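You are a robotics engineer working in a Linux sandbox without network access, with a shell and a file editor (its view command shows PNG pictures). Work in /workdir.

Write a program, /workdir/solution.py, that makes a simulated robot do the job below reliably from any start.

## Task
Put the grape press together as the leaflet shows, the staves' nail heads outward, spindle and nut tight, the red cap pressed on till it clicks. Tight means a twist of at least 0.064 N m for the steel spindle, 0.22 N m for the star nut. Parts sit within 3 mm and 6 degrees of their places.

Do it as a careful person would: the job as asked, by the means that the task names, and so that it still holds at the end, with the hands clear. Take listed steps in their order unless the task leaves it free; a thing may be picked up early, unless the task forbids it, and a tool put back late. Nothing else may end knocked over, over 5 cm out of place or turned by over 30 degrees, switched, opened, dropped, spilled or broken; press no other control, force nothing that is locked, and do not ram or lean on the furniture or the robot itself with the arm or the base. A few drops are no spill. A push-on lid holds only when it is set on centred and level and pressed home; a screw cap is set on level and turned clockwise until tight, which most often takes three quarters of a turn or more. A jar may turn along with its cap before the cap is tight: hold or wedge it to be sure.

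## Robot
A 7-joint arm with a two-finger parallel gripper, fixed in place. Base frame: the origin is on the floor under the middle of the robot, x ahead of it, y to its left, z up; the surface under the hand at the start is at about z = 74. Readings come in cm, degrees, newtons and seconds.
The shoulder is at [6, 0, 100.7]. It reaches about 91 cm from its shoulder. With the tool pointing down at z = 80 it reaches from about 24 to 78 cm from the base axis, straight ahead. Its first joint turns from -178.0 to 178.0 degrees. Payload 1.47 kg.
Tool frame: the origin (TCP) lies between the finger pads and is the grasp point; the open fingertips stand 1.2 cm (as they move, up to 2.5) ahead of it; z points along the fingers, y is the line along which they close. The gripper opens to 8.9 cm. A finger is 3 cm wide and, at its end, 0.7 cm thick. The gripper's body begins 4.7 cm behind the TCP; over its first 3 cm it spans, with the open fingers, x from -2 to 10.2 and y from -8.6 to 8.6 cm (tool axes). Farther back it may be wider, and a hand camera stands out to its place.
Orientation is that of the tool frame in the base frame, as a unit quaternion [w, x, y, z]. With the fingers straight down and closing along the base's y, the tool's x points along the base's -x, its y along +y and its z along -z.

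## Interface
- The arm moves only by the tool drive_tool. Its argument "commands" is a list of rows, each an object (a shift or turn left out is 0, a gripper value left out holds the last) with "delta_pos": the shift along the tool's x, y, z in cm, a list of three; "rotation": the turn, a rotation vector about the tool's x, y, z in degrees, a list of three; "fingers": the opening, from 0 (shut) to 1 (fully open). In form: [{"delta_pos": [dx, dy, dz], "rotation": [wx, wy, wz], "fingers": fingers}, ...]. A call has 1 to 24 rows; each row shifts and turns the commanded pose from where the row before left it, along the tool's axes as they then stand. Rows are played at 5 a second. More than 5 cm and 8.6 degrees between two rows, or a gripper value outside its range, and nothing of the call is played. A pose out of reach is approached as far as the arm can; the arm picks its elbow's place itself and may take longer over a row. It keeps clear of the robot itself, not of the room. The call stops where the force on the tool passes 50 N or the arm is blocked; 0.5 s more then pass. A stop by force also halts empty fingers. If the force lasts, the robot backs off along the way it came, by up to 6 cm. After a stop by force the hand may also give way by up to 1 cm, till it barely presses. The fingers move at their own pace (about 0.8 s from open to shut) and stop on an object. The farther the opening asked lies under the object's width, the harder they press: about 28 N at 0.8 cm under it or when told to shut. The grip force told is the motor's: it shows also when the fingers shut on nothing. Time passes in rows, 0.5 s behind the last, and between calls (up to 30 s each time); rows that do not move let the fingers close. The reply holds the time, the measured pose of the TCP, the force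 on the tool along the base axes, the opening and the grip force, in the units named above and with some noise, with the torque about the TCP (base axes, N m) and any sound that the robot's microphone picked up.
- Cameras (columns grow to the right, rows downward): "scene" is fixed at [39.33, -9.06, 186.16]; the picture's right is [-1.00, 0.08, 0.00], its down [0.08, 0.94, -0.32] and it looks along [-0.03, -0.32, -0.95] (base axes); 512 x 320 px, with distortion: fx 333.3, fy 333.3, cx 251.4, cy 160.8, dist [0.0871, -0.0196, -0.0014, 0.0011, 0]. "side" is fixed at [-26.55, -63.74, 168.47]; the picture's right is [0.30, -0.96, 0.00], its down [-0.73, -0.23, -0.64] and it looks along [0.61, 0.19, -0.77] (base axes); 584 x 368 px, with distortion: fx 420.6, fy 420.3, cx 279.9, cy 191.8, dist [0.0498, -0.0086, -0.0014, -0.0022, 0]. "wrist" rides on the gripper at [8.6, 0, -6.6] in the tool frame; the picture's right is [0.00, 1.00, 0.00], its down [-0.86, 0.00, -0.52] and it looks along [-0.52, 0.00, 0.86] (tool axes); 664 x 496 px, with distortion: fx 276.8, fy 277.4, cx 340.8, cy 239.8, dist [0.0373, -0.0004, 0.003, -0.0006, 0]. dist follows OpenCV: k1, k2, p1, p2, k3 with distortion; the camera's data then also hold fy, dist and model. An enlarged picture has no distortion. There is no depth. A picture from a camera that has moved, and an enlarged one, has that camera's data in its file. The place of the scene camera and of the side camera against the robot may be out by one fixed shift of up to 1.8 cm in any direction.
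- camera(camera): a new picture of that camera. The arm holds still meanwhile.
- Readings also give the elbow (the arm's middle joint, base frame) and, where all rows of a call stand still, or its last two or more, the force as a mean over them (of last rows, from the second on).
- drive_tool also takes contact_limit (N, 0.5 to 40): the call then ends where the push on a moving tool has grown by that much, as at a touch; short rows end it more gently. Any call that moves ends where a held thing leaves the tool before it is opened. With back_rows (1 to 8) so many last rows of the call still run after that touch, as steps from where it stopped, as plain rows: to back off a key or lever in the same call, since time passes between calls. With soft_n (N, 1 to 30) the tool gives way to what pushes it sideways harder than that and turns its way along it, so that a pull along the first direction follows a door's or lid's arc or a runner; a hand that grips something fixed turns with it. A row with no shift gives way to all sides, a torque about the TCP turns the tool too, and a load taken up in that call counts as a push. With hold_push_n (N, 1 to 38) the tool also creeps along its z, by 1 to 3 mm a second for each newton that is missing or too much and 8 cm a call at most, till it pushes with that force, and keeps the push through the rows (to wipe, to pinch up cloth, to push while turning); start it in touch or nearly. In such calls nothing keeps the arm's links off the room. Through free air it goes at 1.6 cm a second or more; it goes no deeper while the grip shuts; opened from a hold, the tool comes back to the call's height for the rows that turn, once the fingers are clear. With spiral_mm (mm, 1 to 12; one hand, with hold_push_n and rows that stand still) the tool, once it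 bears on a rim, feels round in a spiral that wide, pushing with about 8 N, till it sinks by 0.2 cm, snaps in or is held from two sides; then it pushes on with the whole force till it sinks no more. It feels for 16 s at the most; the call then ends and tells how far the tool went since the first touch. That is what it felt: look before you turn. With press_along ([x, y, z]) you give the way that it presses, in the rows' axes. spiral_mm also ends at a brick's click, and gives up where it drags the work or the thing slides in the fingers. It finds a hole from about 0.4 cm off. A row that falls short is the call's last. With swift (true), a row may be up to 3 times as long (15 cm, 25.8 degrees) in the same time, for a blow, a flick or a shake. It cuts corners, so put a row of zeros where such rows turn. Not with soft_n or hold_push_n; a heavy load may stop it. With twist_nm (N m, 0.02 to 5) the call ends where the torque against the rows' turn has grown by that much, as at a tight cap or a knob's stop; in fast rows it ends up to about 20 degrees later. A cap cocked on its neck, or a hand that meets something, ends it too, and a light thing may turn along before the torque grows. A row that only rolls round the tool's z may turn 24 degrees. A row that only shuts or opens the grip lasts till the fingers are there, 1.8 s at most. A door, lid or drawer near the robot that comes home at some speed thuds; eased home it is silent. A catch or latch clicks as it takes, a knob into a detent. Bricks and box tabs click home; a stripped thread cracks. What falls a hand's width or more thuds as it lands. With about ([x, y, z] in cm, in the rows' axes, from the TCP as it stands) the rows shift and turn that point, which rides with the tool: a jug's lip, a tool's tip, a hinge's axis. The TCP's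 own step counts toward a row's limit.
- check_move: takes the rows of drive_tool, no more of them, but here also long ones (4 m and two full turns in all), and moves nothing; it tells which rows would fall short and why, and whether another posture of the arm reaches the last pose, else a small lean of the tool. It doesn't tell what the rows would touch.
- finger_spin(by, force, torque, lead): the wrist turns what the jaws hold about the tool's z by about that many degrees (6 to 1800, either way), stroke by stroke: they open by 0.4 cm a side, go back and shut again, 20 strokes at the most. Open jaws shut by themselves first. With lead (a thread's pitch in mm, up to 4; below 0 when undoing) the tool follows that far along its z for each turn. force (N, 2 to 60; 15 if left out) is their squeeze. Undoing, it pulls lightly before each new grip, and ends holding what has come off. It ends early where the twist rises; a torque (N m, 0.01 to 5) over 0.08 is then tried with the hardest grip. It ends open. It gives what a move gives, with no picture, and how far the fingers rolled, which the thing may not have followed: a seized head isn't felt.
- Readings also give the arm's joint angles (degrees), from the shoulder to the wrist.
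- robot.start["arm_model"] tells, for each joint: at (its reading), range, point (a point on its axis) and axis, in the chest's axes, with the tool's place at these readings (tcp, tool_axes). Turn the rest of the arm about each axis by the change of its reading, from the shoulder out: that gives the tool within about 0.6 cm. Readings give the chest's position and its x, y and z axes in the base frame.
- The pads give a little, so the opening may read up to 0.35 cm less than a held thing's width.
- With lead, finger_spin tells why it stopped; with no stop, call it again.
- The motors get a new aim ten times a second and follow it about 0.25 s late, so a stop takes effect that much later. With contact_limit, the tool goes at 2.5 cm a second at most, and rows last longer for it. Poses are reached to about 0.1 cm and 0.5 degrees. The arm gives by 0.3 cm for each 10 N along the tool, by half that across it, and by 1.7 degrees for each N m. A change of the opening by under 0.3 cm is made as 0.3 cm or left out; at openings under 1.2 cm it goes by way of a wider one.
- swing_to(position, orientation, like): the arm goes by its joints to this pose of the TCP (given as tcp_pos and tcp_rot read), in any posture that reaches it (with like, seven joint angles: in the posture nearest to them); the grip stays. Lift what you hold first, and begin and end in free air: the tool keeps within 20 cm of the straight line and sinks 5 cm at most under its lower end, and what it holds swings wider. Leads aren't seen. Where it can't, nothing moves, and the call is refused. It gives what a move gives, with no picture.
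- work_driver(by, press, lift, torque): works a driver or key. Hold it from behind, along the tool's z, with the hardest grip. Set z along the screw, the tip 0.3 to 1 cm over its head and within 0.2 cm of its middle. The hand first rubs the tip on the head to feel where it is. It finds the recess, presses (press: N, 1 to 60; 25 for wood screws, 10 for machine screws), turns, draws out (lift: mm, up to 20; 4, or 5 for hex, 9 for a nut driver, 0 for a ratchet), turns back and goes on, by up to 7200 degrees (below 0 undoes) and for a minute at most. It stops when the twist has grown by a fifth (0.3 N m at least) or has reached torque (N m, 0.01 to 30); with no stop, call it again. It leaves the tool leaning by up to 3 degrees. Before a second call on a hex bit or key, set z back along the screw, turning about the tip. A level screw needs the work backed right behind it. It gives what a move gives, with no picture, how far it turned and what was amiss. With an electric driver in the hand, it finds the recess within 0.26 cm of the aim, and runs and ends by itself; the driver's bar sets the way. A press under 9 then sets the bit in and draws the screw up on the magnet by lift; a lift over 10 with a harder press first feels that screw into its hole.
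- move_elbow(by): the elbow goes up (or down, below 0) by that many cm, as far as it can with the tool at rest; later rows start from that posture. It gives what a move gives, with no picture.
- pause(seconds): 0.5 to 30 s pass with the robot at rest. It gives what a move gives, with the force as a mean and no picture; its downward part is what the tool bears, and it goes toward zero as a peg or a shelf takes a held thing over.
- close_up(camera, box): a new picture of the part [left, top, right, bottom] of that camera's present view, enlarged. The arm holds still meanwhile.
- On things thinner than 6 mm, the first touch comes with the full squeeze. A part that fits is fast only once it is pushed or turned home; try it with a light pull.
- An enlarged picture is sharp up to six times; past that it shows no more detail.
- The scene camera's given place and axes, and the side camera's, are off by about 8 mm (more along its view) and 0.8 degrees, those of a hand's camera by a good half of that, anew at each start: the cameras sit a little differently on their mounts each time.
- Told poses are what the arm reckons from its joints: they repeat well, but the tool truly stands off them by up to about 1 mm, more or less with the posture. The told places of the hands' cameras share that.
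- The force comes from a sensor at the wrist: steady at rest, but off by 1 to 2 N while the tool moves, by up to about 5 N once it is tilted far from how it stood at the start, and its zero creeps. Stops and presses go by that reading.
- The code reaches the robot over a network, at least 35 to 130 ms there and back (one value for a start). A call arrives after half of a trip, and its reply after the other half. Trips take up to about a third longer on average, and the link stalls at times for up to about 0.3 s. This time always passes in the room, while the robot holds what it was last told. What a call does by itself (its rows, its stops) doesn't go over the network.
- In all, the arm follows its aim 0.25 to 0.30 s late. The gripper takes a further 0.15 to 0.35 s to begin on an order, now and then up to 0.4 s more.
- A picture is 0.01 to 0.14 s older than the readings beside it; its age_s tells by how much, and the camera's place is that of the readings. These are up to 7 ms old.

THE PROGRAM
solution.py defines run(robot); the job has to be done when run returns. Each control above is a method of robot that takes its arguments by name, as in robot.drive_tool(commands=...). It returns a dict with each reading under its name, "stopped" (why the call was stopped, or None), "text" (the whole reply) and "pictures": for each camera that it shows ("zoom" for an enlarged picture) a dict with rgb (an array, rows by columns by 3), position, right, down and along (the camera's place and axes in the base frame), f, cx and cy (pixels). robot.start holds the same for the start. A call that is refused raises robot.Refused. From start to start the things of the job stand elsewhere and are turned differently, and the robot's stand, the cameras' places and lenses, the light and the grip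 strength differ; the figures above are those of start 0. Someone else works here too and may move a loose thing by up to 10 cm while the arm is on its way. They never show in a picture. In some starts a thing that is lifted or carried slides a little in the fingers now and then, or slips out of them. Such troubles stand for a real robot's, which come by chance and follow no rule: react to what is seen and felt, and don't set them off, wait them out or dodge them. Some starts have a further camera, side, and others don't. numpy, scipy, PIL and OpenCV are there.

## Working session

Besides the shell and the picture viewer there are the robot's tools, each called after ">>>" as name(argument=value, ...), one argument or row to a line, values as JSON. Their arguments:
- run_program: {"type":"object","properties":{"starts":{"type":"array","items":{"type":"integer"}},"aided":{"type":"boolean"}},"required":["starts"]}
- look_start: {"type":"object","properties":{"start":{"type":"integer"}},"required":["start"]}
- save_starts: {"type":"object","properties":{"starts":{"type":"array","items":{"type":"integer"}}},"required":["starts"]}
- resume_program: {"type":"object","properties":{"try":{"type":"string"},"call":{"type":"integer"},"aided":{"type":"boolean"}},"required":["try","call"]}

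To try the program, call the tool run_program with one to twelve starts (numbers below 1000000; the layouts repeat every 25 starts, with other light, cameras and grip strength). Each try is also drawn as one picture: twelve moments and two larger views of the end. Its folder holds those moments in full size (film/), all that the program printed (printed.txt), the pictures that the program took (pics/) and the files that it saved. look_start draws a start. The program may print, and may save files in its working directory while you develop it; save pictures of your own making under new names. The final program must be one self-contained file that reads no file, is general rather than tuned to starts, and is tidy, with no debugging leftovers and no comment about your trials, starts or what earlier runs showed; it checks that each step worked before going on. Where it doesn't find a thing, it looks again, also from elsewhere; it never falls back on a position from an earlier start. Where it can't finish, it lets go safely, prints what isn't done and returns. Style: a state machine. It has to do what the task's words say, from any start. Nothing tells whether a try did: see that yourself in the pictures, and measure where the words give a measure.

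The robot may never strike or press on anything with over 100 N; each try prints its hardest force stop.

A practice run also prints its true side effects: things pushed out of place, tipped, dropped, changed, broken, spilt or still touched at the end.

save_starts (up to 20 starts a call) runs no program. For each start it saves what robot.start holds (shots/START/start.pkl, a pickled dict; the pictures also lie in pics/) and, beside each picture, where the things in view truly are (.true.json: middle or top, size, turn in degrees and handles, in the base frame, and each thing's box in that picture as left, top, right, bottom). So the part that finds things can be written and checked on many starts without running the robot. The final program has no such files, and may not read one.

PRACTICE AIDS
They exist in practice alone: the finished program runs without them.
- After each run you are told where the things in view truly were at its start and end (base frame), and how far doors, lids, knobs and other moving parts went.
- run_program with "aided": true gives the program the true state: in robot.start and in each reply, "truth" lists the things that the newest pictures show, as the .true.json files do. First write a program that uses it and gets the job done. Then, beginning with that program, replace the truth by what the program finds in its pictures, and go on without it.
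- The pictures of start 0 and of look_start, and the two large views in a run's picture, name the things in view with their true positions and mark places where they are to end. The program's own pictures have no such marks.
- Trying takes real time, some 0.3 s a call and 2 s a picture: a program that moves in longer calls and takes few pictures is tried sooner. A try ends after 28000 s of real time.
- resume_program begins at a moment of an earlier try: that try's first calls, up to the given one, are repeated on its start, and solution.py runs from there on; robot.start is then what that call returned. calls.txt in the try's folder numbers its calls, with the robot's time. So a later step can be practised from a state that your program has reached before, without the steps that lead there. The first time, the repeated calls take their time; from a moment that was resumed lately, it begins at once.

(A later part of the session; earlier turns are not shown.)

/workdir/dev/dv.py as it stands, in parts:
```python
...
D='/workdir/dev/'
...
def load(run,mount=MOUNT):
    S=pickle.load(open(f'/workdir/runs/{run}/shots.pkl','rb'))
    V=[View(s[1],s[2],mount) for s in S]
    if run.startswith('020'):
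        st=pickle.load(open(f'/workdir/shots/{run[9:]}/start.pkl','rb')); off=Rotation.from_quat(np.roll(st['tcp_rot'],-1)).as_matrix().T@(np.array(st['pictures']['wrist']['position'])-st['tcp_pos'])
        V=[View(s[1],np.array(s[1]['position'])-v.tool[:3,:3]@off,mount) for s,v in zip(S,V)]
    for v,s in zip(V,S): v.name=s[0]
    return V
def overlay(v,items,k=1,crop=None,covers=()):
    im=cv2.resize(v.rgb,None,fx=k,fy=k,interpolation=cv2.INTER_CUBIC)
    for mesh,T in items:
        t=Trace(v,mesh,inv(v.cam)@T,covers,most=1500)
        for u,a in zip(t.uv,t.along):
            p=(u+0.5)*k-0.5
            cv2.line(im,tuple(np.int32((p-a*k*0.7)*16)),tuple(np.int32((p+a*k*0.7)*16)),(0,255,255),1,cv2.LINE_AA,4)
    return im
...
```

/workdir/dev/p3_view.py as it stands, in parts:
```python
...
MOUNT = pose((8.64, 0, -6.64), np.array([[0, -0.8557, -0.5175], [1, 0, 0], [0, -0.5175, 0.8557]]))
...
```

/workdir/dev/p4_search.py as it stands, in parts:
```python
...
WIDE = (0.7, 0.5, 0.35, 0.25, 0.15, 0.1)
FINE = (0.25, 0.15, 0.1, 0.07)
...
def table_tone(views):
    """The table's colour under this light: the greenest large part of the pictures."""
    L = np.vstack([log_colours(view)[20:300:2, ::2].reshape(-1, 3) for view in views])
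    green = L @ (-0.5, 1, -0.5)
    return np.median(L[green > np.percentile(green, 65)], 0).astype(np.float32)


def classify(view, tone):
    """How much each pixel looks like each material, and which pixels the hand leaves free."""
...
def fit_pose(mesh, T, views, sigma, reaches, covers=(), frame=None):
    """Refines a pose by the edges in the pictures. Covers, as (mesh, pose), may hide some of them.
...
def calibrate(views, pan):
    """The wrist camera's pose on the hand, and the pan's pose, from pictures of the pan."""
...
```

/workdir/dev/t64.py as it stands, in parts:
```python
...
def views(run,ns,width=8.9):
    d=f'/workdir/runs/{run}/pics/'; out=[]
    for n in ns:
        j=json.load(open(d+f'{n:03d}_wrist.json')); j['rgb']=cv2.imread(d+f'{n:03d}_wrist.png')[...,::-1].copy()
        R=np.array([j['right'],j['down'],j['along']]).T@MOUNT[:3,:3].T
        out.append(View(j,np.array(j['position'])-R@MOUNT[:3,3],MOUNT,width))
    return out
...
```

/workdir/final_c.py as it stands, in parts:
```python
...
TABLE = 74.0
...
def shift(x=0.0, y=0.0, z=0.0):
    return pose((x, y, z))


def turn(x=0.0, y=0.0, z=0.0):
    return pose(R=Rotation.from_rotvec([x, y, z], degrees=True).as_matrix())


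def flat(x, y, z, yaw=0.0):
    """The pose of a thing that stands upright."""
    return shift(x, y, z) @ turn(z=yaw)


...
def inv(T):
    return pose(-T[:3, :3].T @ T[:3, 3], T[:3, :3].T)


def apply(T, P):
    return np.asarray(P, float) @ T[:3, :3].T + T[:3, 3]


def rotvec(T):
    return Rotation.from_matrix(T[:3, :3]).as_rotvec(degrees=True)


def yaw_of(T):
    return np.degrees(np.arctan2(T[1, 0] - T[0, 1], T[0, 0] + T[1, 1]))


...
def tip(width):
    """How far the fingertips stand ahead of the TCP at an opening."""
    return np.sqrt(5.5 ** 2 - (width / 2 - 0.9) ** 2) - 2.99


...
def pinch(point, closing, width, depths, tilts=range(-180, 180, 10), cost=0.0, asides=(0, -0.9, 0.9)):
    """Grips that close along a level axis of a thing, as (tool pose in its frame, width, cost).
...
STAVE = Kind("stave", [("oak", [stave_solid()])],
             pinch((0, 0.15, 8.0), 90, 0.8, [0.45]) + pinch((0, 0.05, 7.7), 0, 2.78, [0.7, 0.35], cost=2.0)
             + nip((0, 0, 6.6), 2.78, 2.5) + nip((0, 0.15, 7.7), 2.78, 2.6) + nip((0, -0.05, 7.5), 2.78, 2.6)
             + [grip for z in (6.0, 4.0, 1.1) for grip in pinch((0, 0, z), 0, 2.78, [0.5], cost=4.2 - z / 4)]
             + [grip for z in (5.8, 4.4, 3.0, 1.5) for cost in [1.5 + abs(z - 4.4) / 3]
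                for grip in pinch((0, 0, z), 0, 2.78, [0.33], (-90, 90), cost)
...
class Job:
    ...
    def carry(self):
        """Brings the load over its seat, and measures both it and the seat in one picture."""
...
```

```bash
cd /workdir/dev && cat p1_mesh.py p2_parts.py
```

```text
# ---------------------------------------------------------------- meshes

def loft(rings, capped=True):
    """A solid through rings of points, each anticlockwise seen from the next ring's side."""
    V = np.concatenate(rings).astype(float)
    n, F = len(rings[0]), []
    for k in range(len(rings) - (1 if capped else 0)):
        a, b = k * n, (k + 1) % len(rings) * n
        for i in range(n):
            j = (i + 1) % n
            F += [(a + i, a + j, b + j), (a + i, b + j, b + i)]
    if capped:
        m, last = len(V), len(V) - n
        V = np.vstack([V, V[:n].mean(0), V[last:].mean(0)])
        F += [(m, (i + 1) % n, i) for i in range(n)]
        F += [(m + 1, last + i, last + (i + 1) % n) for i in range(n)]
    return V, np.array(F)


def level(xy, z):
    return np.c_[np.asarray(xy, float), np.full(len(xy), z)]


def circle(r, n, phase=0.0):
    a = np.radians(phase) + np.arange(n) * 2 * np.pi / n
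    return r * np.c_[np.cos(a), np.sin(a)]


def rect(x0, x1, y0, y1):
    return np.array([(x0, y0), (x1, y0), (x1, y1), (x0, y1)], float)


def prism(xy, z0, z1):
    return loft([level(xy, z0), level(xy, z1)])


def box(x0, x1, y0, y1, z0, z1):
    return prism(rect(x0, x1, y0, y1), z0, z1)


def lathe(profile, n=36, phase=0.0, hollow=False):
    """A turned solid from (radius, height) pairs: up the outside and, if hollow, down the inside."""
    return loft([level(circle(r, n, phase), z) for r, z in profile], capped=not hollow)


def moved(solid, T):
    return apply(T, solid[0]), solid[1]


class Mesh:
    """Triangles with their edges. The solids in `blank` hide other edges but show none."""

    def __init__(self, solids, blank=()):
        self.solids, self.blank = solids, blank
        V, F, sharp_faces = [], [], sum(len(f) for _, f in solids)
        for v, f in list(solids) + list(blank):
            F.append(f + sum(len(w) for w in V))
            V.append(v)
        self.V, self.F = np.vstack(V), np.vstack(F)
        A, B, C = self.V[self.F.T]
        self.N = unit(np.cross(B - A, C - A))
        sides = {}
        for k, f in enumerate(self.F[:sharp_faces].tolist()):
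            for i in range(3):
                sides.setdefault((min(f[i], f[i - 1]), max(f[i], f[i - 1])), []).append(k)
        self.E = np.array(list(sides), int).reshape(-1, 2)
        self.EF = np.array(list(sides.values()), int).reshape(-1, 2)
        self.crease = (self.N[self.EF[:, 0]] * self.N[self.EF[:, 1]]).sum(1) < 0.85

    def edges(self, eye):
        """The outlines and creases that show from a point."""
        front = ((eye - self.V[self.F[:, 0]]) * self.N).sum(1) > 0
        a, b = front[self.EF.T]
        return self.E[(a != b) | (a & b & self.crease)]

    def hides(self, eye, P, margin=0.06):
        """Which of the points the mesh hides from the eye."""
        A, B, C = self.V[self.F.T] - eye
        front = (A * self.N).sum(1) < 0
        A, B, C, N = A[front], B[front], C[front], self.N[front]
        reach = np.linalg.norm(P - eye, axis=1)
        D = (P - eye) / reach[:, None]
        hit = (D @ np.cross(A, B).T <= 0) & (D @ np.cross(B, C).T <= 0) & (D @ np.cross(C, A).T <= 0)
        i, k = np.nonzero(hit)
        depth = (A[k] * N[k]).sum(1) / np.minimum((D[i] * N[k]).sum(1), -1e-9)
        hidden = np.zeros(len(P), bool)
        hidden[i[depth < reach[i] - margin]] = True
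        return hidden

    def joined(self, others):
        """One mesh of this and others, given as (mesh, pose)."""
        return Mesh(self.solids + [moved(solid, T) for mesh, T in others for solid in mesh.solids], self.blank)

    def centre(self):
        """The middle of the volume."""
        A, B, C = self.V[self.F.T]
        volume = (np.cross(A, B) * C).sum(1)
        return volume @ (A + B + C) / 4 / volume.sum()

    def dots(self, gap=0.4):
        """Points spread over the surface."""
        P = [self.V]
        for a, b, c in self.V[self.F]:
            a, b, c = min((a, b, c), (b, c, a), (c, a, b), key=lambda t: -np.linalg.norm(t[1] - t[2]))
            u, v = np.meshgrid(*(np.linspace(0, 1, int(np.linalg.norm(e) / gap) + 2) for e in (b - a, c - a)))
            P.append(a + u[u + v <= 1, None] * (b - a) + v[u + v <= 1, None] * (c - a))
        P = np.vstack(P)
        P = P[np.argsort(-P[:, 2], kind="stable")]
        return P[np.unique(np.round(P / (0.75 * gap)), axis=0, return_index=True)[1]]


# ---------------------------------------------------------------- the things of the job

def tip(width):
    """How far the fingertips stand ahead of the TCP at an opening."""
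    return np.sqrt(5.5 ** 2 - (width / 2 - 0.9) ** 2) - 2.99


def hand_boxes(width):
    """The hand and wrist as boxes (x0, x1, y0, y1, z0, z1) in the tool frame."""
    w, t = width / 2, tip(width)
    finger = [(1.5, 0.7, t - 0.8, t), (1.5, 1.45, t - 7, t - 0.75), (1.2, 2.4, -7, t - 4.4),
              (1.0, 3.5, -7.5, t - 5.2), (0.9, min(5.3, 8.7 - w), -10, t - 5.85)]
    return np.array([(-x, x, *sorted((s * w, s * (w + u))), z0, z1) for x, u, z0, z1 in finger for s in (-1, 1)] + [
        (-2.1, 3.3, -5.2, 5.2, -16, -4.6), (-2.8, 3.3, -5.2, 5.2, -16, -7), (-5.5, -2, -1.7, 1.7, -11.7, -7.8),
        (7.3, 10.9, -1.4, 1.4, -9.5, -5.8), (3, 9, -1.8, 1.8, -16, -9.7), (-5, 5, -5, 5, -36, -14)])


def hand_mesh(width):
    """What the wrist camera sees of the hand, a little larger than it is."""
    return Mesh([], [box(*b[:4] + (-0.1, 0.1, -0.03, 0.03), max(b[4], -8), b[5] + 0.1) for b in hand_boxes(width)[:11]])


def pinch(point, closing, width, depths, tilts=range(-180, 180, 10), cost=0.0, asides=(0, -0.9, 0.9)):
    """Grips that close along a level axis of a thing, as (tool pose in its frame, width, cost).

    The point lies on the pads, one of the depths behind the fingertips and one of the asides from
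    their middle. At tilt 0 the fingers point down the thing's z; the first depth is the best.
    """
    grips = []
    for side in (0, 180):
        for tilt in tilts:
            for k, depth in enumerate(depths):
                for aside in asides:
                    G = (flat(*point, closing - 90 + side) @ turn(y=tilt) @ DOWN
                         @ shift(aside, 0, depth - tip(width)))
                    grips.append((G, width, cost + abs(tilt) / 40 + 0.5 * k + abs(aside)))
    return grips


def nip(point, width, cost, tilts=range(20, 61, 10)):
    """Slanting grips along x with a corner of the pads, for a thin thing that lies flat."""
    return pinch(point, 0, width, [0.25], [sign * tilt for tilt in tilts for sign in (-1, 1)], cost, (-1.22, 1.22))


def loosened(grips):
    """The grips turned askew: good enough to move a thing to a better place, though it may turn in the fingers."""
    return [(G @ shift(z=tip(width) - 0.5) @ skew @ shift(z=0.5 - tip(wide)), wide, cost + abs(a) / 20)
            for G, width, cost in grips[::3] for a in (-28, -15, 15, 28)
            for skew, span in ((turn(z=a), 3.0), (turn(x=a), 1.6))
            for wide in [(width + span * np.sin(np.radians(abs(a)))) / np.cos(np.radians(a))] if wide < 8]


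class Kind:
    """A sort of thing: its coloured solids, the turns that leave it the same and the grips that hold it.

    It can lie in so many `ways`, and drops into them if it is set down turned by one of the `slants`.
    `nails` are the places of dark nail heads on the face that looks along -y.
    """

    def __init__(self, name, skins, grips=(), fold=1, flips=None, blank=(), ways=1, slants=(), nails=()):
        self.name, self.grips, self.colour, self.slants, self.nails = name, list(grips), skins[-1][0], slants, nails
        self.skins = [(colour, Mesh(solids, blank if colour == self.colour else ())) for colour, solids in skins]
        self.mesh = Mesh([solid for _, solids in skins for solid in solids], blank)
        self.dots, self.centre = self.mesh.dots(), self.mesh.centre()
        self.bounds = np.c_[self.mesh.V.min(0), self.mesh.V.max(0)].reshape(1, 6)
        self.radius = np.linalg.norm(self.mesh.V - self.centre, axis=1).max()
        self.round = fold == 0
        self.same = [turn(z=a) for a in np.arange(0, 360, 360 / (fold or 18))]
        if flips is not None:
            self.same += [S @ shift(z=flips) @ turn(x=180) for S in self.same]
        self.rests = [self.resting(np.array([0, 0, -1.0]))] if ways == 1 else self.find_rests()[:ways]

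    def resting(self, down):
        """The pose on the level z = 0, its middle over the origin, with that direction down."""
        axis = np.cross(down, (0, 0, -1))
        angle = np.degrees(np.arccos(np.clip(-down[2], -1, 1)))
        T = turn(*(unit(axis) * angle)) if np.linalg.norm(axis) > 1e-6 else turn(x=angle)
        return shift(*-apply(T, self.centre)[:2], -apply(T, self.mesh.V)[:, 2].min()) @ T

    def find_rests(self):
        """The different ways in which it can lie on a level, upright first and then the lowest."""
        planes = ConvexHull(self.mesh.V).equations
        normals, heights = planes[:, :3], -(planes[:, :3] @ self.centre + planes[:, 3])
        feet = self.centre + normals * heights[:, None]
        steady = (feet @ normals.T + planes[:, 3]).max(1) < 1e-5
        downs = []
        for n in normals[steady][np.argsort(normals[steady, 2])]:
            if all(max(n @ S[:3, :3] @ d for S in self.same) < 0.97 for d in downs):
                downs.append(n)
        rests = [self.resting(n) for n in downs]
        return rests[:1] + sorted(rests[1:], key=lambda T: apply(T, self.centre)[2])

    def settled(self, T, level):
        """The resting pose on a level that is most like a pose."""
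        rest = max((R @ S for R in self.rests for S in self.same), key=lambda R: R[2, :3] @ T[2, :3])
        return flat(*apply(T, self.centre)[:2], level, yaw_of(T @ inv(rest))) @ rest

    def slanted(self, T):
        """The poses on the table from which it drops into a resting pose there."""
        poses = [T @ shift(*self.centre) @ S @ shift(*-self.centre) for S in self.slants]
        return [shift(z=TABLE - apply(U, self.mesh.V)[:, 2].min()) @ U for U in poses]

    def offset(self, T, goal):
        """How far a pose is from a goal, in cm and degrees, and the like goal that is nearest."""
        if self.round:
            likes = [goal @ S @ turn(z=yaw_of(inv(goal @ S) @ T)) for S in self.same[::18]]
        else:
            likes = [goal @ S for S in self.same]
        angles = [np.linalg.norm(rotvec(inv(G) @ T)) for G in likes]
        G = likes[int(np.argmin(angles))]
        return np.linalg.norm(apply(T, self.centre) - apply(G, self.centre)), min(angles), G


def around(solid, count, phase=0.0):
    return [moved(solid, turn(z=phase + 360 * k / count)) for k in range(count)]


def tube(outer, inner, z0, z1, n=36, phase=0.0):
    return lathe([(outer, z0), (outer, z1), (inner, z1), (inner, z0)], n, phase, hollow=True)


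def stave_solid(foot=0.0):
    sections = [(foot, 1.39, -0.55), (7.2, 1.39, -0.55), (7.22, 1.39, -0.25), (8.5, 1.39, -0.25), (8.8, 1.21, 0.0)]
    return loft([level(rect(-x, x, y, 0.55), z) for z, x, y in sections])


def pan_kind():
    def ten_sided(profile):
        return lathe([(a / np.cos(np.pi / 10), z) for a, z in profile], 10, hollow=True)

    def wedge(inset, z):
        return level([(5.4, inset - 0.244), (6.565, inset - 0.623), (6.565, 0.623 - inset), (5.4, 0.244 - inset)], z)

    lug, hole = rect(8.5, 11.75, -1.3, 1.3), rect(9.85, 11.15, -0.65, 0.65)
    red = [tube(9.19, 8.665, 6.3, 8.18, 24, 7.5), tube(8.6, 0.53, 6.4, 7.0, 24, 7.5),
           ten_sided([(5.19, 6.9), (5.19, 8.44), (5.04, 8.6), (4.77, 8.6), (4.77, 6.9)]),
           ten_sided([(6.74, 6.9), (6.74, 8.6), (6.52, 8.6), (6.37, 8.44), (6.37, 6.9)]),
           loft([level(lug, 4.1), level(lug, 6.05), level(hole, 6.05), level(hole, 4.1)], capped=False),
           *around(loft([wedge(0, 6.9), wedge(0, 8.44), wedge(0.15, 8.6)]), 10)]
    base = [box(-9.93, 19.74, -9.76, 9.76, 0, 1.0), moved(tube(2.75, 2.41, 0.95, 1.68, 32), shift(15.97)),
            *around(moved(lathe([(0.5, 1.5), (0.5, 2.1)], 12), shift(10.97)), 4, 45)]
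    legs = [*around(loft([level(rect(8.8, 10.4, -0.95, 0.95), 1.2), level(rect(6.3, 8.5, -0.95, 0.95), 6.4)]), 4, 45),
            *around(box(8.8, 12.0, -0.95, 0.95, 0.98, 1.5), 4, 45)]
    grips = [grip for a in (-90, -54, 54, 90)
             for grip in pinch((*circle(5.755, 1, a)[0], 8.1), a, 1.97, [0.4], (0,), abs(a) / 100, (0,))]
    return Kind("pan", [("wood", base), ("red", red)], grips, blank=legs)


def rack_kind(slots):
    """The rack, with staves in the given slots."""
    return Kind("rack", [("wood", [box(-5.5, 5.5, -17, 12, 0, 2.05)] + [moved(stave_solid(1.2), S) for S in slots])])


def board_kind():
    rays = circle(1, 40)[:21]
    rim, notch = (np.maximum(P, (-9, 0.15)) for P in (5.07 * rays, 1.255 * rays / np.abs(rays).max(1, keepdims=True)))
    half = loft([np.array([(*a, 0), (*a, 1.13), (*b, 1.13), (*b, 0)]) for a, b in zip(notch, rim)])
    solids = [half, box(-1.98, 1.98, 1.6, 3.0, 1.11, 7.98)]
    grips = pinch((0, 2.3, 7.2), 0, 3.96, [0.8]) + pinch((0, 2.3, 7.2), 90, 1.4, [0.8], cost=0.6)
    grips += pinch((0, 2.3, 5.5), 0, 3.96, [0.6], cost=2)
    edges = [turn(z=a) @ shift(y=4.45) for a in (0, -35, 35, -65, 65)] + [flat(x, 0.8, 0, 180) for x in (-3.2, 3.2)]
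    grips += [(edge @ shift(z=0.565) @ turn(x=-90) @ G, width, cost) for edge in edges
              for G, width, cost in pinch((0, 0, 0), 90, 1.13, [0.6], range(-40, 41, 10), 3.5, (0,))]
    return Kind("pressing board", [("oak", solids)], grips, ways=3, slants=(turn(x=-20), turn(x=20)))


def spout_kind():
    peg = loft([level(rect(-r, r, -r, r), z) for r, z in ((0.42, -1.75), (0.6, -1.55), (0.6, 0.05))])
    solids = [box(-1, 4.6, -1.25, 1.25, 0, 0.29), peg, *around(box(-2.8, 2.8, 1.01, 1.25, 0.28, 1.46), 2)]
    solids[2:] = [moved(wall, shift(1.8)) for wall in solids[2:]]
    grips = (pinch((3.1, 0, 0.75), 90, 2.5, [0.7, 0.35], cost=0.2) + pinch((1.9, 0, 0.75), 90, 2.5, [0.7, 0.35])
             + pinch((1.8, 0, 0.5), 0, 5.6, [0.6, 0.25, -0.1], cost=1.5)
             + pinch((0.3, 0, 0.75), 90, 2.5, [0.6], cost=1.0)
             + [(shift(2.9, side * 0.9, 0.73) @ turn(x=-side * 90) @ G, width, cost)
                for side in (-1, 1) for G, width, cost in pinch((0, 0, 0), 90, 1.46, [0.5], range(-40, 41, 10), 2.5)])
    return Kind("spout", [("grey", solids)], grips, ways=6, slants=(turn(y=-23),))


SLOTS = [flat(x, y, 0.8) for y in (-10, -5, 0, 5, 10) for x in (-2.5, 2.5)]
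PAN = pan_kind()
RACK = rack_kind([])
STAND = Kind("stand", [("wood", [lathe([(3.0, 0), (3.0, 1.63)]), lathe([(1.2, 1.6), (1.2, 4.53)], 24)])], fold=0)
LEAFLET = Kind("leaflet", [("paper", [
    loft([level(rect(x, x + 8, 15.5 * u - 0.5, 22 - 5 * u), 27.5 * u) for u in np.linspace(0, 1, 5)])
    for x in range(-24, 24, 8)])])
SPINDLE = Kind("spindle", [("grey", [lathe([(0.42, 0), (0.5, 0.1), (0.5, 1.0), (0.6, 1.02), (0.6, 10.05)], 20),
                                     lathe([(0.59, 10.0), (0.59, 15.05), (0.48, 15.2)], 20)])],
               pinch((0, 0, 12.2), 0, 1.2, [1.5], (0,)) + pinch((0, 0, 13.6), 0, 1.2, [1.0], cost=1.0)
               + [grip for z in (9.5, 7.0, 12.0, 4.5, 2.5) for cost in [2.5 + abs(z - 9) / 4]
                  for grip in pinch((0, 0, z), 0, 1.2, [0.4, 0.25], (-100, -90, -80, 80, 90, 100), cost)
                  + nip((0, 0, z), 1.2, cost + 0.5, (*range(20, 71, 10), *range(110, 161, 10)))], fold=0, ways=2)
GRID = Kind("drain grid", [("white", [lathe([(4.7, 0), (4.7, 1.6)], 48), tube(1.1, 0.65, 1.55, 3.4, 24)])],
            pinch((0, 0, 2.8), 0, 2.2, [0.55, 0.3], range(-180, 180, 6)), fold=0, ways=3)
STAVE = Kind("stave", [("oak", [stave_solid()])],
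             pinch((0, 0.15, 8.0), 90, 0.8, [0.45]) + pinch((0, 0.05, 7.7), 0, 2.78, [0.7, 0.35], cost=2.0)
             + nip((0, 0, 6.6), 2.78, 2.5) + nip((0, 0.15, 7.7), 2.78, 2.6) + nip((0, -0.05, 7.5), 2.78, 2.6)
             + [grip for z in (6.0, 4.0, 1.1) for grip in pinch((0, 0, z), 0, 2.78, [0.5], cost=4.2 - z / 4)]
             + [grip for z in (5.8, 4.4, 3.0, 1.5) for cost in [1.5 + abs(z - 4.4) / 3]
                for grip in pinch((0, 0, z), 0, 2.78, [0.33], (-90, 90), cost)
                + nip((0, 0, z), 2.78, cost + 1, (*range(30, 81, 10), 105, 120))]
             + [grip for z in (6.0, 1.0) for grip in pinch((0, 0, z), 90, 1.1, [0.7], cost=4.2 - z / 4)],
             ways=5, nails=[(0, -0.56, 2.85), (0, -0.56, 5.88)])
HOOP = Kind("hoop", [("black", [tube(6.7, 6.4, 0, 1.38, 48), *around(box(6.5, 9.36, -0.49, 0.49, 0.1, 1.28), 2)])],
            pinch((8.4, 0, 0.7), 90, 1.0, [0.45, 0.2], range(-40, 41, 10)), fold=2, flips=1.38)
BOARD = board_kind()
PLATE = Kind("thrust plate",
             [("red", [lathe([(2.79, 0), (2.79, 1.0), (0.78, 1.0), (0.66, 0.88), (0.66, 0)], 40, hollow=True)])],
             pinch((0, 0, 0.6), 0, 5.55, [0.42, 0.15], range(-50, 51, 10)), fold=0, flips=1.0)
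NUT = Kind("star nut", [("black", [tube(1.39, 0.64, 0, 2.0, 32), *around(box(1, 2.63, -0.49, 0.49, 0.65, 1.87), 4)])],
           pinch((0, 0, 1.25), 0, 5.4, [0.7, 0.35])
           + pinch((0, 0, 1.0), 0, 5.4, [0.35], (-140, -130, 130, 140)), fold=4, ways=4)
CAP = Kind("cap", [("red", [lathe([(1.09, 0), (1.09, 1.39), (0.7, 1.8)], 32)])],
           pinch((0, 0, 0.85), 0, 2.18, [0.55, 0.25])
           + pinch((0, 0, 0.35), 0, 2.18, [0.28], cost=1.5, asides=(-0.6, 0.6)),
           fold=0, ways=3, slants=(turn(x=-13), turn(x=13)))
CUP = Kind("cup", [("blue", [lathe([(2.3, 0), (2.69, 2.43), (2.8, 4.42), (2.47, 4.42), (2.0, 0.3)], hollow=True),
                             lathe([(2.1, 0.02), (2.1, 0.3)], 12)])],
           pinch((0, 0, 3.4), 0, 5.55, [0.9, 0.4]), fold=0, ways=3)
SPOUT = spout_kind()
```

```bash
cd /workdir/dev && grep -n "def fit_pose" -A32 p3_view.py p4_search.py | cut -d- -f3- | head -60; grep -n "^FINE\|^WIDE\|FINE, WIDE\|FINE =" p*.py; cat dv.py; cat > t69.py <<'E'
from t64 import *
def held(kind,local,view,width,in_doubt,verbose=True):
    start=view.tool@local
    pads = view.tool @ shift(z=tip(width) - 0.6)
    T, share = fit_pose(kind.mesh, start, [view], (0.25, 0.03, 0.1, 0.7, 3, 0.7), FINE, frame=pads)
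    d=lambda U:(lambda D:(D[[0,2],3].round(2),round(rotvec(D)[1],1)))(inv(pads)@U@inv(start)@pads)
    print('  plain',round(share,2),d(T))
    down, best = -pads[2, :3] * (1, 0, 1), share * (1.0 if in_doubt else 1.2)
    s0=share; out=[]
    for slide, swing in product(np.arange(0, 2.5, 0.45), (0, -10, 10, -22, 22, -35, 35)):
        frame = pads @ turn(y=swing)
        U, other = fit_pose(kind.mesh, frame @ shift(*slide * down) @ inv(pads) @ start, [view],(0.4, 0.03, 0.3, 1, 6, 1), WIDE + FINE[-1:], frame=frame)
        x, y, z = apply(inv(pads) @ U, kind.dots).T
        gripped = np.abs(y[(np.abs(x) < 1.4) & (z < 0.1)]).max(initial=0) > width / 2 - 0.1
        slid = np.linalg.norm((inv(pads) @ U @ inv(start) @ pads)[:3, 3])
        merit = other - 0.12 - 0.1 * slid - 0.002 * abs(swing)
        if gripped: out.append((round(merit,2),round(other,2),slide,swing,d(U)))
        if s0<0.65 and gripped and merit > best: T, share, best = U, other, merit
    for o in sorted(out,key=lambda f:-f[0])[:4]: print('     ',o)
    return inv(view.tool)@T
if __name__=='__main__':
    run='048_start324'
    ns=sorted(int(os.path.basename(f).split('_')[0]) for f in glob.glob(f'/workdir/runs/{run}/pics/*_wrist.png')); print(ns[:12])
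    V=views(run,ns[1:7]); tone=table_tone(V[:3]); V=[classify(v,tone) for v in V]
    m,pan=calibrate(V,flat(53.1,37.1,TABLE,-50)); print(pan[:3,3],yaw_of(pan),(inv(MOUNT)@m)[:3,3],rotvec(inv(MOUNT)@m))
    G=[g[0] for g in pinch((0, 0.15, 8.0), 90, 0.8, [0.45],(0,),asides=(0,))]
    v=views(run,[255],0.62)[0]; v.cam=v.tool@m
    g=max(G,key=lambda g:fit_pose(STAVE.mesh,v.tool@inv(g),[v],(0.25, 0.03, 0.1, 0.7, 3, 0.7), FINE, frame=v.tool)[1])
    local=inv(g); ims=[]
    for k,n in enumerate((255,261,268,274,280,286,293,299)):
        v=views(run,[n],0.62)[0]; v.cam=v.tool@m
        print(n,(inv(pan)@v.tool)[:3,3].round(2),rotvec(inv(views(run,[255])[0].tool)@v.tool).round(1))
        local=held(STAVE,local,v,0.62,k>=2)
        ims.append(overlay(v,[(STAVE.mesh,v.tool@local)],4)[180*4:380*4,310*4:370*4])
    cv2.imwrite('/workdir/tmp/m.png',np.hstack(ims)[...,::-1])
E
python t69.py
```

```text
p4_search.py:234:def fit_pose(mesh, T, views, sigma, reaches, covers=(), frame=None):
    """Refines a pose by the edges in the pictures. Covers, as (mesh, pose), may hide some of them.

    Sigma is in the axes of `frame`, or in the base axes about the thing's middle.
    Returns the pose and the share of its edges that the pictures bear out.
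    """
    frame = shift(*apply(T, mesh.centre())) if frame is None else frame
    local = inv(frame) @ T
    eyes = [inv(view.cam) for view in views]
    hiding = [[(other, eye @ U) for other, U in [(view.hand, view.tool), *covers]] for view, eye in zip(views, eyes)]
    x, shares = fit_edges(sigma, lambda y: [(view, mesh, eye @ frame @ nudge(y) @ local, hidden)
                                            for view, eye, hidden in zip(views, eyes, hiding)], reaches)
    return frame @ nudge(x) @ local, float(np.mean(sorted(shares)[len(shares) // 2:]))


def in_sight(P, view, covers):
    """Those of the points that lie in a picture and are not hidden."""
    P = P[view.inside(view.project(P))]
    for other, U in [(view.hand, view.tool), *covers]:
        P = P[~other.hides(apply(inv(U), view.cam[:3, 3]), apply(inv(U), P))]
    return P


def colour_share(kind, T, view, covers=()):
    """How much of the thing's visible surface has its colour in a picture."""
    P = in_sight(apply(T, kind.dots[::len(kind.dots) // 400 + 1]), view, covers)
    return float(view.sample(view.colours[kind.colour], view.project(P)[None]).mean()) if len(P) > 5 else 0.0


def nail_score(kind, T, views, covers):
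    """From -1 to 1: whether the pictures show nail heads where a thing in this pose turns them to the camera."""
    scores = []
    for view in views if kind.nails else ():
p4_search.py:4:WIDE = (0.7, 0.5, 0.35, 0.25, 0.15, 0.1)
p4_search.py:5:FINE = (0.25, 0.15, 0.1, 0.07)
p7_eyes.py:130:        for reaches in (FINE, WIDE + FINE[-1:]):
import sys,pickle,os
D='/workdir/dev/'
for _f in sorted(os.listdir(D)):
    if _f[0]=='p' and _f[1].isdigit() and _f.endswith('.py'): exec(compile(open(D+_f).read(),D+_f,'exec'))
from mont import mont
np.set_printoptions(precision=3,suppress=True,linewidth=200)
def load(run,mount=MOUNT):
    S=pickle.load(open(f'/workdir/runs/{run}/shots.pkl','rb'))
    V=[View(s[1],s[2],mount) for s in S]
    if run.startswith('020'):
        st=pickle.load(open(f'/workdir/shots/{run[9:]}/start.pkl','rb')); off=Rotation.from_quat(np.roll(st['tcp_rot'],-1)).as_matrix().T@(np.array(st['pictures']['wrist']['position'])-st['tcp_pos'])
        V=[View(s[1],np.array(s[1]['position'])-v.tool[:3,:3]@off,mount) for s,v in zip(S,V)]
    for v,s in zip(V,S): v.name=s[0]
    return V
def overlay(v,items,k=1,crop=None,covers=()):
    im=cv2.resize(v.rgb,None,fx=k,fy=k,interpolation=cv2.INTER_CUBIC)
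    for mesh,T in items:
        t=Trace(v,mesh,inv(v.cam)@T,covers,most=1500)
        for u,a in zip(t.uv,t.along):
            p=(u+0.5)*k-0.5
            cv2.line(im,tuple(np.int32((p-a*k*0.7)*16)),tuple(np.int32((p+a*k*0.7)*16)),(0,255,255),1,cv2.LINE_AA,4)
    return im
def fit_shape(build,par,free,groups,mount_sigma=0,reaches=(.4,.3,.2,.12,.08,.05,.04,.04),verbose=True,psig=(1,1,0,0,0,5)):
    """groups: list of dict(views, T, name); build(name,par)->Mesh"""
    from scipy.optimize import least_squares
    ng=len(groups); x=np.zeros(len(free)+6*ng+6)
    sig=np.r_[[0.3]*len(free),np.concatenate([g.get('sig',psig) for g in groups]),np.ones(6)*mount_sigma]
    fr=np.nonzero(sig)[0]
    def state(x):
        p=dict(par); p.update({k:par[k]+x[i] for i,k in enumerate(free)})
        out=[];cache={}
        for gi,g in enumerate(groups):
            if g['name'] not in cache: cache[g['name']]=build(g['name'],p)
            m=cache[g['name']]; T=g['T']@nudge(x[len(free)+6*gi:])
            for v in g['views']: out.append((v,m,inv(v.cam@nudge(x[-6:]))@T))
        return p,out
    for reach in reaches:
        tr=[Trace(*e,most=800).search(reach) for e in state(x)[1]]
        def err(x):
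            o=[]
            for t,(v,m,T) in zip(tr,state(x)[1]):
                t.P=m.V[t.E[:,0]]*(1-t.t)+m.V[t.E[:,1]]*t.t; o.append(t.errors(T))
            return np.concatenate(o)
        e=err(x); J=np.stack([(err(x+1e-3*(np.arange(len(x))==i))-e)/1e-3 for i in fr],1)
        wt=np.concatenate([t.weight for t in tr]); wd=np.concatenate([np.full(len(t.weight),max(.8,t.reach/3)) for t in tr]); st=np.zeros(len(fr))
        for _ in range(6):
            w=.15*wt/(1+((e+J@st)/wd)**2)**2/wd**2
            H=J.T@(J*w[:,None])+np.diag(sig[fr]**-2.); st=-np.linalg.solve(H,J.T@(w*e)+x[fr]/sig[fr]**2)
        x[fr]+=st
    sp=np.zeros(len(x)); sp[fr]=np.sqrt(np.diag(np.linalg.inv(H)))
    e=err(x); p=state(x)[0]
    if verbose:
        print('inl',np.mean((abs(e)<1.2)&(wt>0)),'med',np.median(abs(e[wt>0])))
        print({k:(round(float(p[k]),3),round(float(sp[i]),3)) for i,k in enumerate(free)})
    Ts=[g['T']@nudge(x[len(free)+6*gi:]) for gi,g in enumerate(groups)]
    if verbose:
        for T in Ts: print(T[:3,3],round(yaw_of(T),2),round(tilt_of(T),2))
        if mount_sigma: print('mount',x[-6:],sp[-6:])
    return p,Ts,x[-6:]
def ortho(v,T,x0,x1,y0,y1,res=40,grid=1):
    xs=np.arange(x0,x1,1/res); ys=np.arange(y1,y0,-1/res)
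    P=np.dstack([*np.meshgrid(xs,ys),np.zeros((len(ys),len(xs)))])
    im=v.sample(v.rgb,v.project(apply(T,P))).copy()
    if grid:
        for x in np.arange(np.ceil(x0),x1,grid):
            for y in np.arange(np.ceil(y0),y1,grid):
                cv2.circle(im,(int((x-x0)*res),int((y1-y)*res)),2 if (x==0 or y==0) else 1,(0,255,255) if x%5 or y%5 else (255,255,0),-1)
    return im
def tri(obs):
    A=np.zeros((3,3));b=np.zeros(3)
    for v,uv in obs:
        d=unit(v.on_level([uv],0)[0]-v.cam[:3,3]); Pm=np.eye(3)-np.outer(d,d); A+=Pm;b+=Pm@v.cam[:3,3]
    p=np.linalg.solve(A,b); return p,[np.round(v.project(p)-uv,1) for v,uv in obs]
import json
def truth(s):
    th=json.load(open(f'/workdir/shots/{s}/pics/000_scene.true.json'))['things']; o={}
    for t in th: o.setdefault(t['name'],[]).append(flat(*t['centre'][:2],74,t['yaw']))
    return o
import glob
KINDS={k.name:k for k in (PAN,RACK,STAND,SPINDLE,GRID,STAVE,HOOP,BOARD,PLATE,NUT,CAP,CUP,SPOUT)}
def rundir(s,k=-1):
    return '/workdir/runs/'+s if isinstance(s,str) else sorted(glob.glob(f'/workdir/runs/*_start{s}'))[k]
def metas(s,k=-1):
    out={}
    with open(rundir(s,k)+'/meta.pkl','rb') as f:
        while True:
            try: m=pickle.load(f); out[m['n']]=m
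            except EOFError: return out
def view_of(m,mount=None,tone=None):
    R=m['tool'][:3,:3]@MOUNT[:3,:3]; f,c,d=m['lens']
    v=View(dict(rgb=cv2.imdecode(m['png'],1),f=f[0],fy=f[1],cx=c[0],cy=c[1],dist=d,right=R[:,0],down=R[:,1],along=R[:,2]),m['tool'][:3,3],m['mount'] if mount is None else mount,m['width'])
    tone=m['tone'] if tone is None else tone
    return classify(v,tone) if tone is not None else v
class FakeBot:
    Refused=ValueError
    def __init__(s,d): s.start=pickle.load(open(d+'/start.pkl','rb'))
def job_of(s,m=None,k=-1):
    d=rundir(s,k); job=Job(FakeBot(d)); m=m or pickle.load(open(d+'/end.pkl','rb')); w=job.world; ths=[w.pan,w.leaflet,w.rack,w.stand,*w.parts]
    for t,(l,b) in zip(ths,m['things']): t.local,t.base=l,None if b is None else ths[b]
    w.outline=m['outline']; job.arm.mount=m['mount']; job.eyes.tone=m['tone']; job.arm.load=m['load'] and (KINDS[m['load'][0]],m['load'][1])
    job.thing=None if m['thing'] is None else ths[m['thing']]; job.done=[w.parts[i] for i in m['done']]
    if 'tool' in m: job.arm.tool=job.arm.aim=m['tool']; job.arm.width=m['width']
    if w.pan.local is not None: job.steps=leaflet_steps(w)
    return job
def crop(v,items,p,size=240,k=4):
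    return cv2.getRectSubPix(overlay(v,items,k),(size,size),tuple(map(float,v.project(p)*k)))
RATED=[]; _l0=leaders
def leaders(kind,rated,count):
    if isinstance(rated,list): RATED[:]=[rated]
    return _l0(kind,rated,count)
def top(kind,n=3):
    R=RATED[0]
    return [([m for m,X in R if X is T][0],T) for T in _l0(kind,R,n)]
[0, 6, 9, 13, 18, 22, 25, 41, 44, 49, 61, 142]
[53.245 37.034 74.   ] -49.58037740916943 [ 0.129 -0.271  0.216] [ 0.192  0.285 -0.434]
255 [-5.28  1.75 27.24] [0. 0. 0.]
  plain 0.82 (array([-0.09, -0.01]), np.float64(0.5))
      (np.float64(0.78), 0.94, np.float64(0.45), 0, (array([-0.18,  0.42]), np.float64(-0.1)))
      (np.float64(0.77), 0.9, np.float64(0.0), 0, (array([0.04, 0.13]), np.float64(-0.9)))
      (np.float64(0.69), 0.84, np.float64(0.0), -10, (array([-0.04, -0.02]), np.float64(-8.2)))
      (np.float64(0.57), 0.75, np.float64(0.45), -10, (array([-0.06,  0.43]), np.float64(-9.6)))
261 [-5.27  1.78 27.32] [-0.3  0.5  0. ]
  plain 0.32 (array([-0.,  0.]), np.float64(0.1))
      (np.float64(0.51), 0.66, np.float64(0.0), -10, (array([-0.05, -0.01]), np.float64(-8.3)))
      (np.float64(0.48), 0.65, np.float64(0.45), 0, (array([-0.06,  0.46]), np.float64(0.7)))
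      (np.float64(0.48), 0.7, np.float64(0.9), -10, (array([-0.19,  0.84]), np.float64(-10.1)))
      (np.float64(0.44), 0.57, np.float64(0.0), 0, (array([-0.05, -0.01]), np.float64(2.2)))
268 [-5.47  1.38 27.69] [ 0.1  9.7 -0.1]
  plain 0.57 (array([-0.02, -0.  ]), np.float64(-0.0))
      (np.float64(0.53), 0.74, np.float64(0.9), 0, (array([-0.11,  0.87]), np.float64(0.5)))
      (np.float64(0.5), 0.67, np.float64(0.45), 0, (array([-0.01,  0.5 ]), np.float64(0.6)))
      (np.float64(0.48), 0.6, np.float64(0.0), 0, (array([-0.03, -0.02]), np.float64(0.7)))
      (np.float64(0.47), 0.66, np.float64(0.45), 10, (array([-0.06,  0.48]), np.float64(9.7)))
274 [-5.42  1.49 27.71] [ 0.4  9.1 -0.5]
  plain 0.57 (array([0.02, 0.  ]), np.float64(0.4))
      (np.float64(0.54), 0.74, np.float64(0.9), 0, (array([-0.08,  0.88]), np.float64(1.5)))
      (np.float64(0.5), 0.67, np.float64(0.45), 0, (array([0.02, 0.49]), np.float64(1.3)))
      (np.float64(0.47), 0.59, np.float64(0.0), 0, (array([0.04, 0.01]), np.float64(1.5)))
      (np.float64(0.44), 0.69, np.float64(0.9), -22, (array([-0.51,  0.74]), np.float64(-21.9)))
280 [-5.36  1.47 27.67] [ 0.1  8.5 -0.1]
  plain 0.57 (array([0.04, 0.  ]), np.float64(0.3))
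      (np.float64(0.58), 0.78, np.float64(0.9), 0, (array([-0.09,  0.86]), np.float64(0.9)))
      (np.float64(0.57), 0.76, np.float64(0.45), 10, (array([-0.1 ,  0.45]), np.float64(9.8)))
      (np.float64(0.52), 0.67, np.float64(0.0), 10, (array([-0.09,  0.02]), np.float64(11.2)))
      (np.float64(0.5), 0.68, np.float64(0.0), -22, (array([-0.11, -0.1 ]), np.float64(-21.1)))
286 [-5.43  1.53 27.71] [ 0.3  7.8 -0.1]
  plain 0.81 (array([ 0.  , -0.01]), np.float64(0.2))
      (np.float64(0.69), 0.81, np.float64(0.0), 0, (array([ 0.03, -0.04]), np.float64(0.4)))
      (np.float64(0.55), 0.72, np.float64(0.0), -22, (array([-0.08, -0.05]), np.float64(-23.1)))
      (np.float64(0.55), 0.76, np.float64(0.45), -22, (array([-0.36,  0.25]), np.float64(-22.8)))
      (np.float64(0.39), 0.54, np.float64(0.0), -10, (array([-0.04, -0.04]), np.float64(-9.3)))
293 [-5.55  1.56 27.79] [ 0.5  7.2 -0.1]
  plain 0.56 (array([0.01, 0.  ]), np.float64(-0.5))
      (np.float64(0.52), 0.69, np.float64(0.0), -22, (array([-0.07, -0.05]), np.float64(-21.9)))
      (np.float64(0.51), 0.66, np.float64(0.0), -10, (array([-0.05, -0.02]), np.float64(-10.4)))
      (np.float64(0.43), 0.6, np.float64(0.0), 22, (array([-0.06,  0.03]), np.float64(21.4)))
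      (np.float64(0.37), 0.58, np.float64(0.45), -22, (array([-0.25,  0.36]), np.float64(-22.5)))
299 [-5.54  1.58 27.77] [-0.6  6.9  0.3]
  plain 0.56 (array([ 0., -0.]), np.float64(-0.1))
      (np.float64(0.45), 0.62, np.float64(0.0), -22, (array([-0.08, -0.05]), np.float64(-21.7)))
      (np.float64(0.43), 0.58, np.float64(0.0), -10, (array([-0.07, -0.02]), np.float64(-11.1)))
      (np.float64(0.38), 0.55, np.float64(0.0), 22, (array([-0.03, -0.02]), np.float64(21.7)))
      (np.float64(0.36), 0.56, np.float64(0.0), -35, (array([-0.06, -0.06]), np.float64(-35.2)))
```

View /workdir/tmp/m.png

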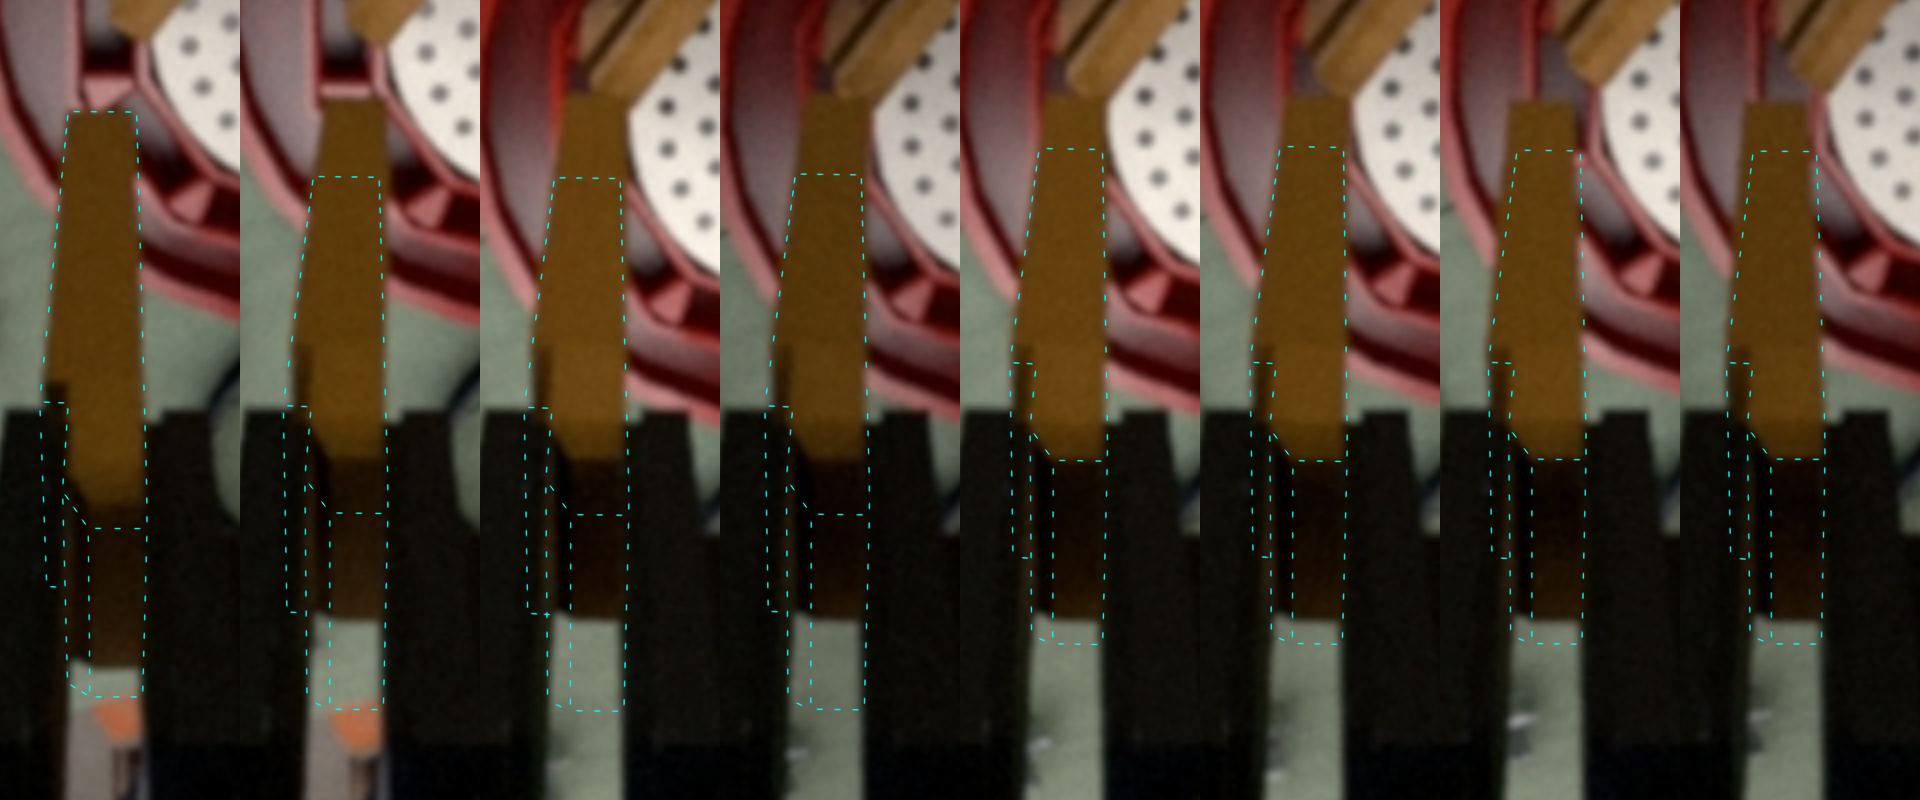

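```bash
cd /workdir/dev && nproc; free -g | head -2; cat t66.py; python - <<'E'
import pickle,collections
rows=pickle.load(open('/workdir/tmp/carry.pkl','rb')); print(len(rows),rows[0],rows[-1])
print(collections.Counter((r['kind'],r['first'],str(r['out'][:2])) for r in rows if r['run']>='031').most_common(60))
E
```

```text
2
               total        used        free      shared  buff/cache   available
Mem:               3           0           3           0           0           3
from dv import *
import glob,re
from collections import defaultdict
rows=[]
for d in sorted(glob.glob('/workdir/runs/0[34]*/log.txt')):
    L=open(d).read().split('\n'); run=d.split('/')[-2]; first=True
    for i,l in enumerate(L):
        if re.match(r'\d+/\d+ \[\d+\] grasp',l): first=True
        if not re.match(r'\d+/\d+ \[\d+\] carry',l): continue
        j=i+1
        while j<len(L) and not re.match(r'\d+/\d+ \[',L[j]): j+=1
        blk=L[i+1:j]; pics=[int(x.split()[1]) for x in blk if x.strip().startswith('pic ')]
        fits=[re.match(r'\s+fit (.*) r(\S+) s(\S+) ',x) for x in blk]; fits=[f for f in fits if f]
        if not pics or not fits or fits[0].group(1).endswith(('+','*')): continue
        k=j; out=[]
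        while k<len(L) and not re.match(r'\d+/\d+ \[\d+\] (carry|choose|check|fasten|recover)',L[k]):
            m=re.match(r'\d+/\d+ \[\d+\] (\w+) ?(\[.*?\])?',L[k])
            if m and m.group(1)!='lower': out.append(m.group(1)+(m.group(2) or ''))
            k+=1
        rows.append(dict(run=run,pic=pics[0],kind=fits[0].group(1),share=float(fits[0].group(3)),first=first,out=out,n=len(fits))); first=False
pickle.dump(rows,open('/workdir/tmp/carry.pkl','wb'))
by=defaultdict(list)
for r in rows:
    if r['first']: by[r['kind']].append(r)
for k,R in by.items():
    s=np.array([r['share'] for r in R]); bad=np.array([any(o.startswith('feel') for o in r['out']) for r in R])
    print(f'{k:15s}',len(R),'pct',np.percentile(s,(1,5,25,50)).round(2),' '.join(f'<{b}:{((s>=a)&(s<b)).sum()}/{(bad&(s>=a)&(s<b)).sum()}' for a,b in zip((0,.35,.45,.55,.65),(.35,.45,.55,.65,1.1))))
1855 {'run': '030_start100', 'pic': 10, 'kind': 'spindle', 'share': 0.61, 'first': True, 'out': ['feel[-0.   -0.01  0.38]'], 'n': 2} {'run': '045_start286', 'pic': 101, 'kind': 'cap', 'share': 0.91, 'first': True, 'out': ['release[ 0.02 -0.01 -0.04]'], 'n': 2}
[(('spindle', True, '[]'), 2), (('stave', True, "['release[-0.01  0.03  0.93]']"), 2), (('pressing board', True, "['release[ 0.04 -0.07 -0.05]']"), 2), (('stave', True, "['release[0.03 0.02 0.92]']"), 2), (('stave', True, "['release[-0.02 -0.05  0.9 ]']"), 2), (('spout', True, "['release[-0.05  0.05 -0.06]']"), 2), (('stave', True, "['release[ 0.03 -0.02  1.04]']"), 2), (('stave', True, "['release[-0.06 -0.05  1.04]']"), 2), (('stave', True, "['release[0.01 0.08 0.98]']"), 2), (('cap', True, "['release[ 0.02 -0.   -0.06]']"), 2), (('stave', True, "['release[0.04 0.05 1.02]']"), 2), (('stave', True, "['release[-0.04  0.03  0.92]']"), 2), (('stave', True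, "['release[0.02 0.04 0.95]']"), 2), (('spindle', True, "['release[ 0.06 -0.02  0.03]']"), 1), (('spindle', True, "['feel[ 0.05 -0.07  3.83]']"), 1), (('spindle', False, "['feel[ 0.   -0.02  3.81]']"), 1), (('spindle', False, "['feel[-0.11 -0.06  3.83]']"), 1), (('spindle', False, "['feel[0.19 0.07 3.77]']"), 1), (('spindle', False, "['feel[ 0.11 -0.16  3.67]']"), 1), (('spindle', False, '[]'), 1), (('spindle', False, "['feel[-0.09  0.04  0.42]']"), 1), (('spindle', False, "['feel[0.01 0.01 0.36]']"), 1), (('spindle', False, "['release[ 0.   -0.    0.22]']"), 1), (('spindle', False, "['release[ 0.02 -0.03  0.04]']"), 1), (('spindle', False, "['release[ 0.01 -0.02  0.03]']"), 1), (('spindle', True, "['release[-0.08 -0.06  0.03]']"), 1), (('spindle', True, "['start_thread[ 0.01  0.01 -0.03]', 'release[-0.02  0.01 -0.1 ]']"), 1), (('drain grid', True, "['release[ 0.04 -0.02  0.01]']"), 1), (('stave', True, "['release[-0.02  0.    0.95]']"), 1), (('stave', True, "['release[ 0.03 -0.01  1.21]']"), 1), (('stave', True, "['release[-0.01 -0.07  1.23]']"), 1), (('stave', True, "['release[-0.04  0.03  0.89]']"), 1), (('stave', True, "['release[-0.03  0.03  0.06]']"), 1), (('stave', True, "['release[0.06 0.04 1.  ]']"), 1), (('stave', True, "['release[ 0.05 -0.02  1.14]']"), 1), (('stave', True, "['release[ 0.02 -0.04  1.26]']"), 1), (('stave', True, "['release[ 0.01 -0.08  1.23]']"), 1), (('stave', True, "['release[0.04 0.13 1.22]']"), 1), (('stave', True, "['release[-0.02 -0.05  0.01]']"), 1), (('hoop', True, "['release[ 0.04  0.01 -0.09]']"), 1), (('pressing board', True, "['feel[0.11 0.01 1.67]']"), 1), (('pressing board', False, "['feel[ 0.3  -0.12  1.51]']"), 1), (('pressing board', False, "['release[ 0.1  -0.06 -0.14]']"), 1), (('pressing board', True, "['release[-0.02  0.01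  0.09]']"), 1), (('pressing board', True, "['release[-0.08  0.06 -0.07]']"), 1), (('thrust plate', True, "['release[ 0.1  -0.02 -0.01]']"), 1), (('star nut', True, "['release[ 0.06 -0.    0.06]']"), 1), (('star nut', True, "['release[-0.05 -0.02  0.  ]']"), 1), (('cup', True, "['release[-0.02 -0.01  0.08]']"), 1), (('hoop', True, "['release[ 0.07  0.14 -0.11]']"), 1), (('thrust plate', True, "['release[-0.04  0.01 -0.07]']"), 1), (('star nut', True, "['release[ 0.02  0.02 -0.05]']"), 1), (('spindle', True, "['feel[ 0.06 -0.06  2.77]', 'stir']"), 1), (('spindle', True, "['start_thread[-0.05  0.04 -0.06]', 'release[-0.15  0.2  -0.16]']"), 1), (('drain grid', True, "['feel[0.08 0.03 8.71]', 'release[ 0.05  0.01 -0.11]']"), 1), (('stave', True, "['release[0.03 0.01 1.03]']"), 1), (('stave', True, "['release[ 0.04 -0.06  0.94]']"), 1), (('stave', True, "['release[ 0.02 -0.05  0.81]']"), 1), (('stave', True, "['release[-0.02 -0.03  0.89]']"), 1), (('stave', True, "['release[-0.03 -0.03  0.06]']"), 1)]
```

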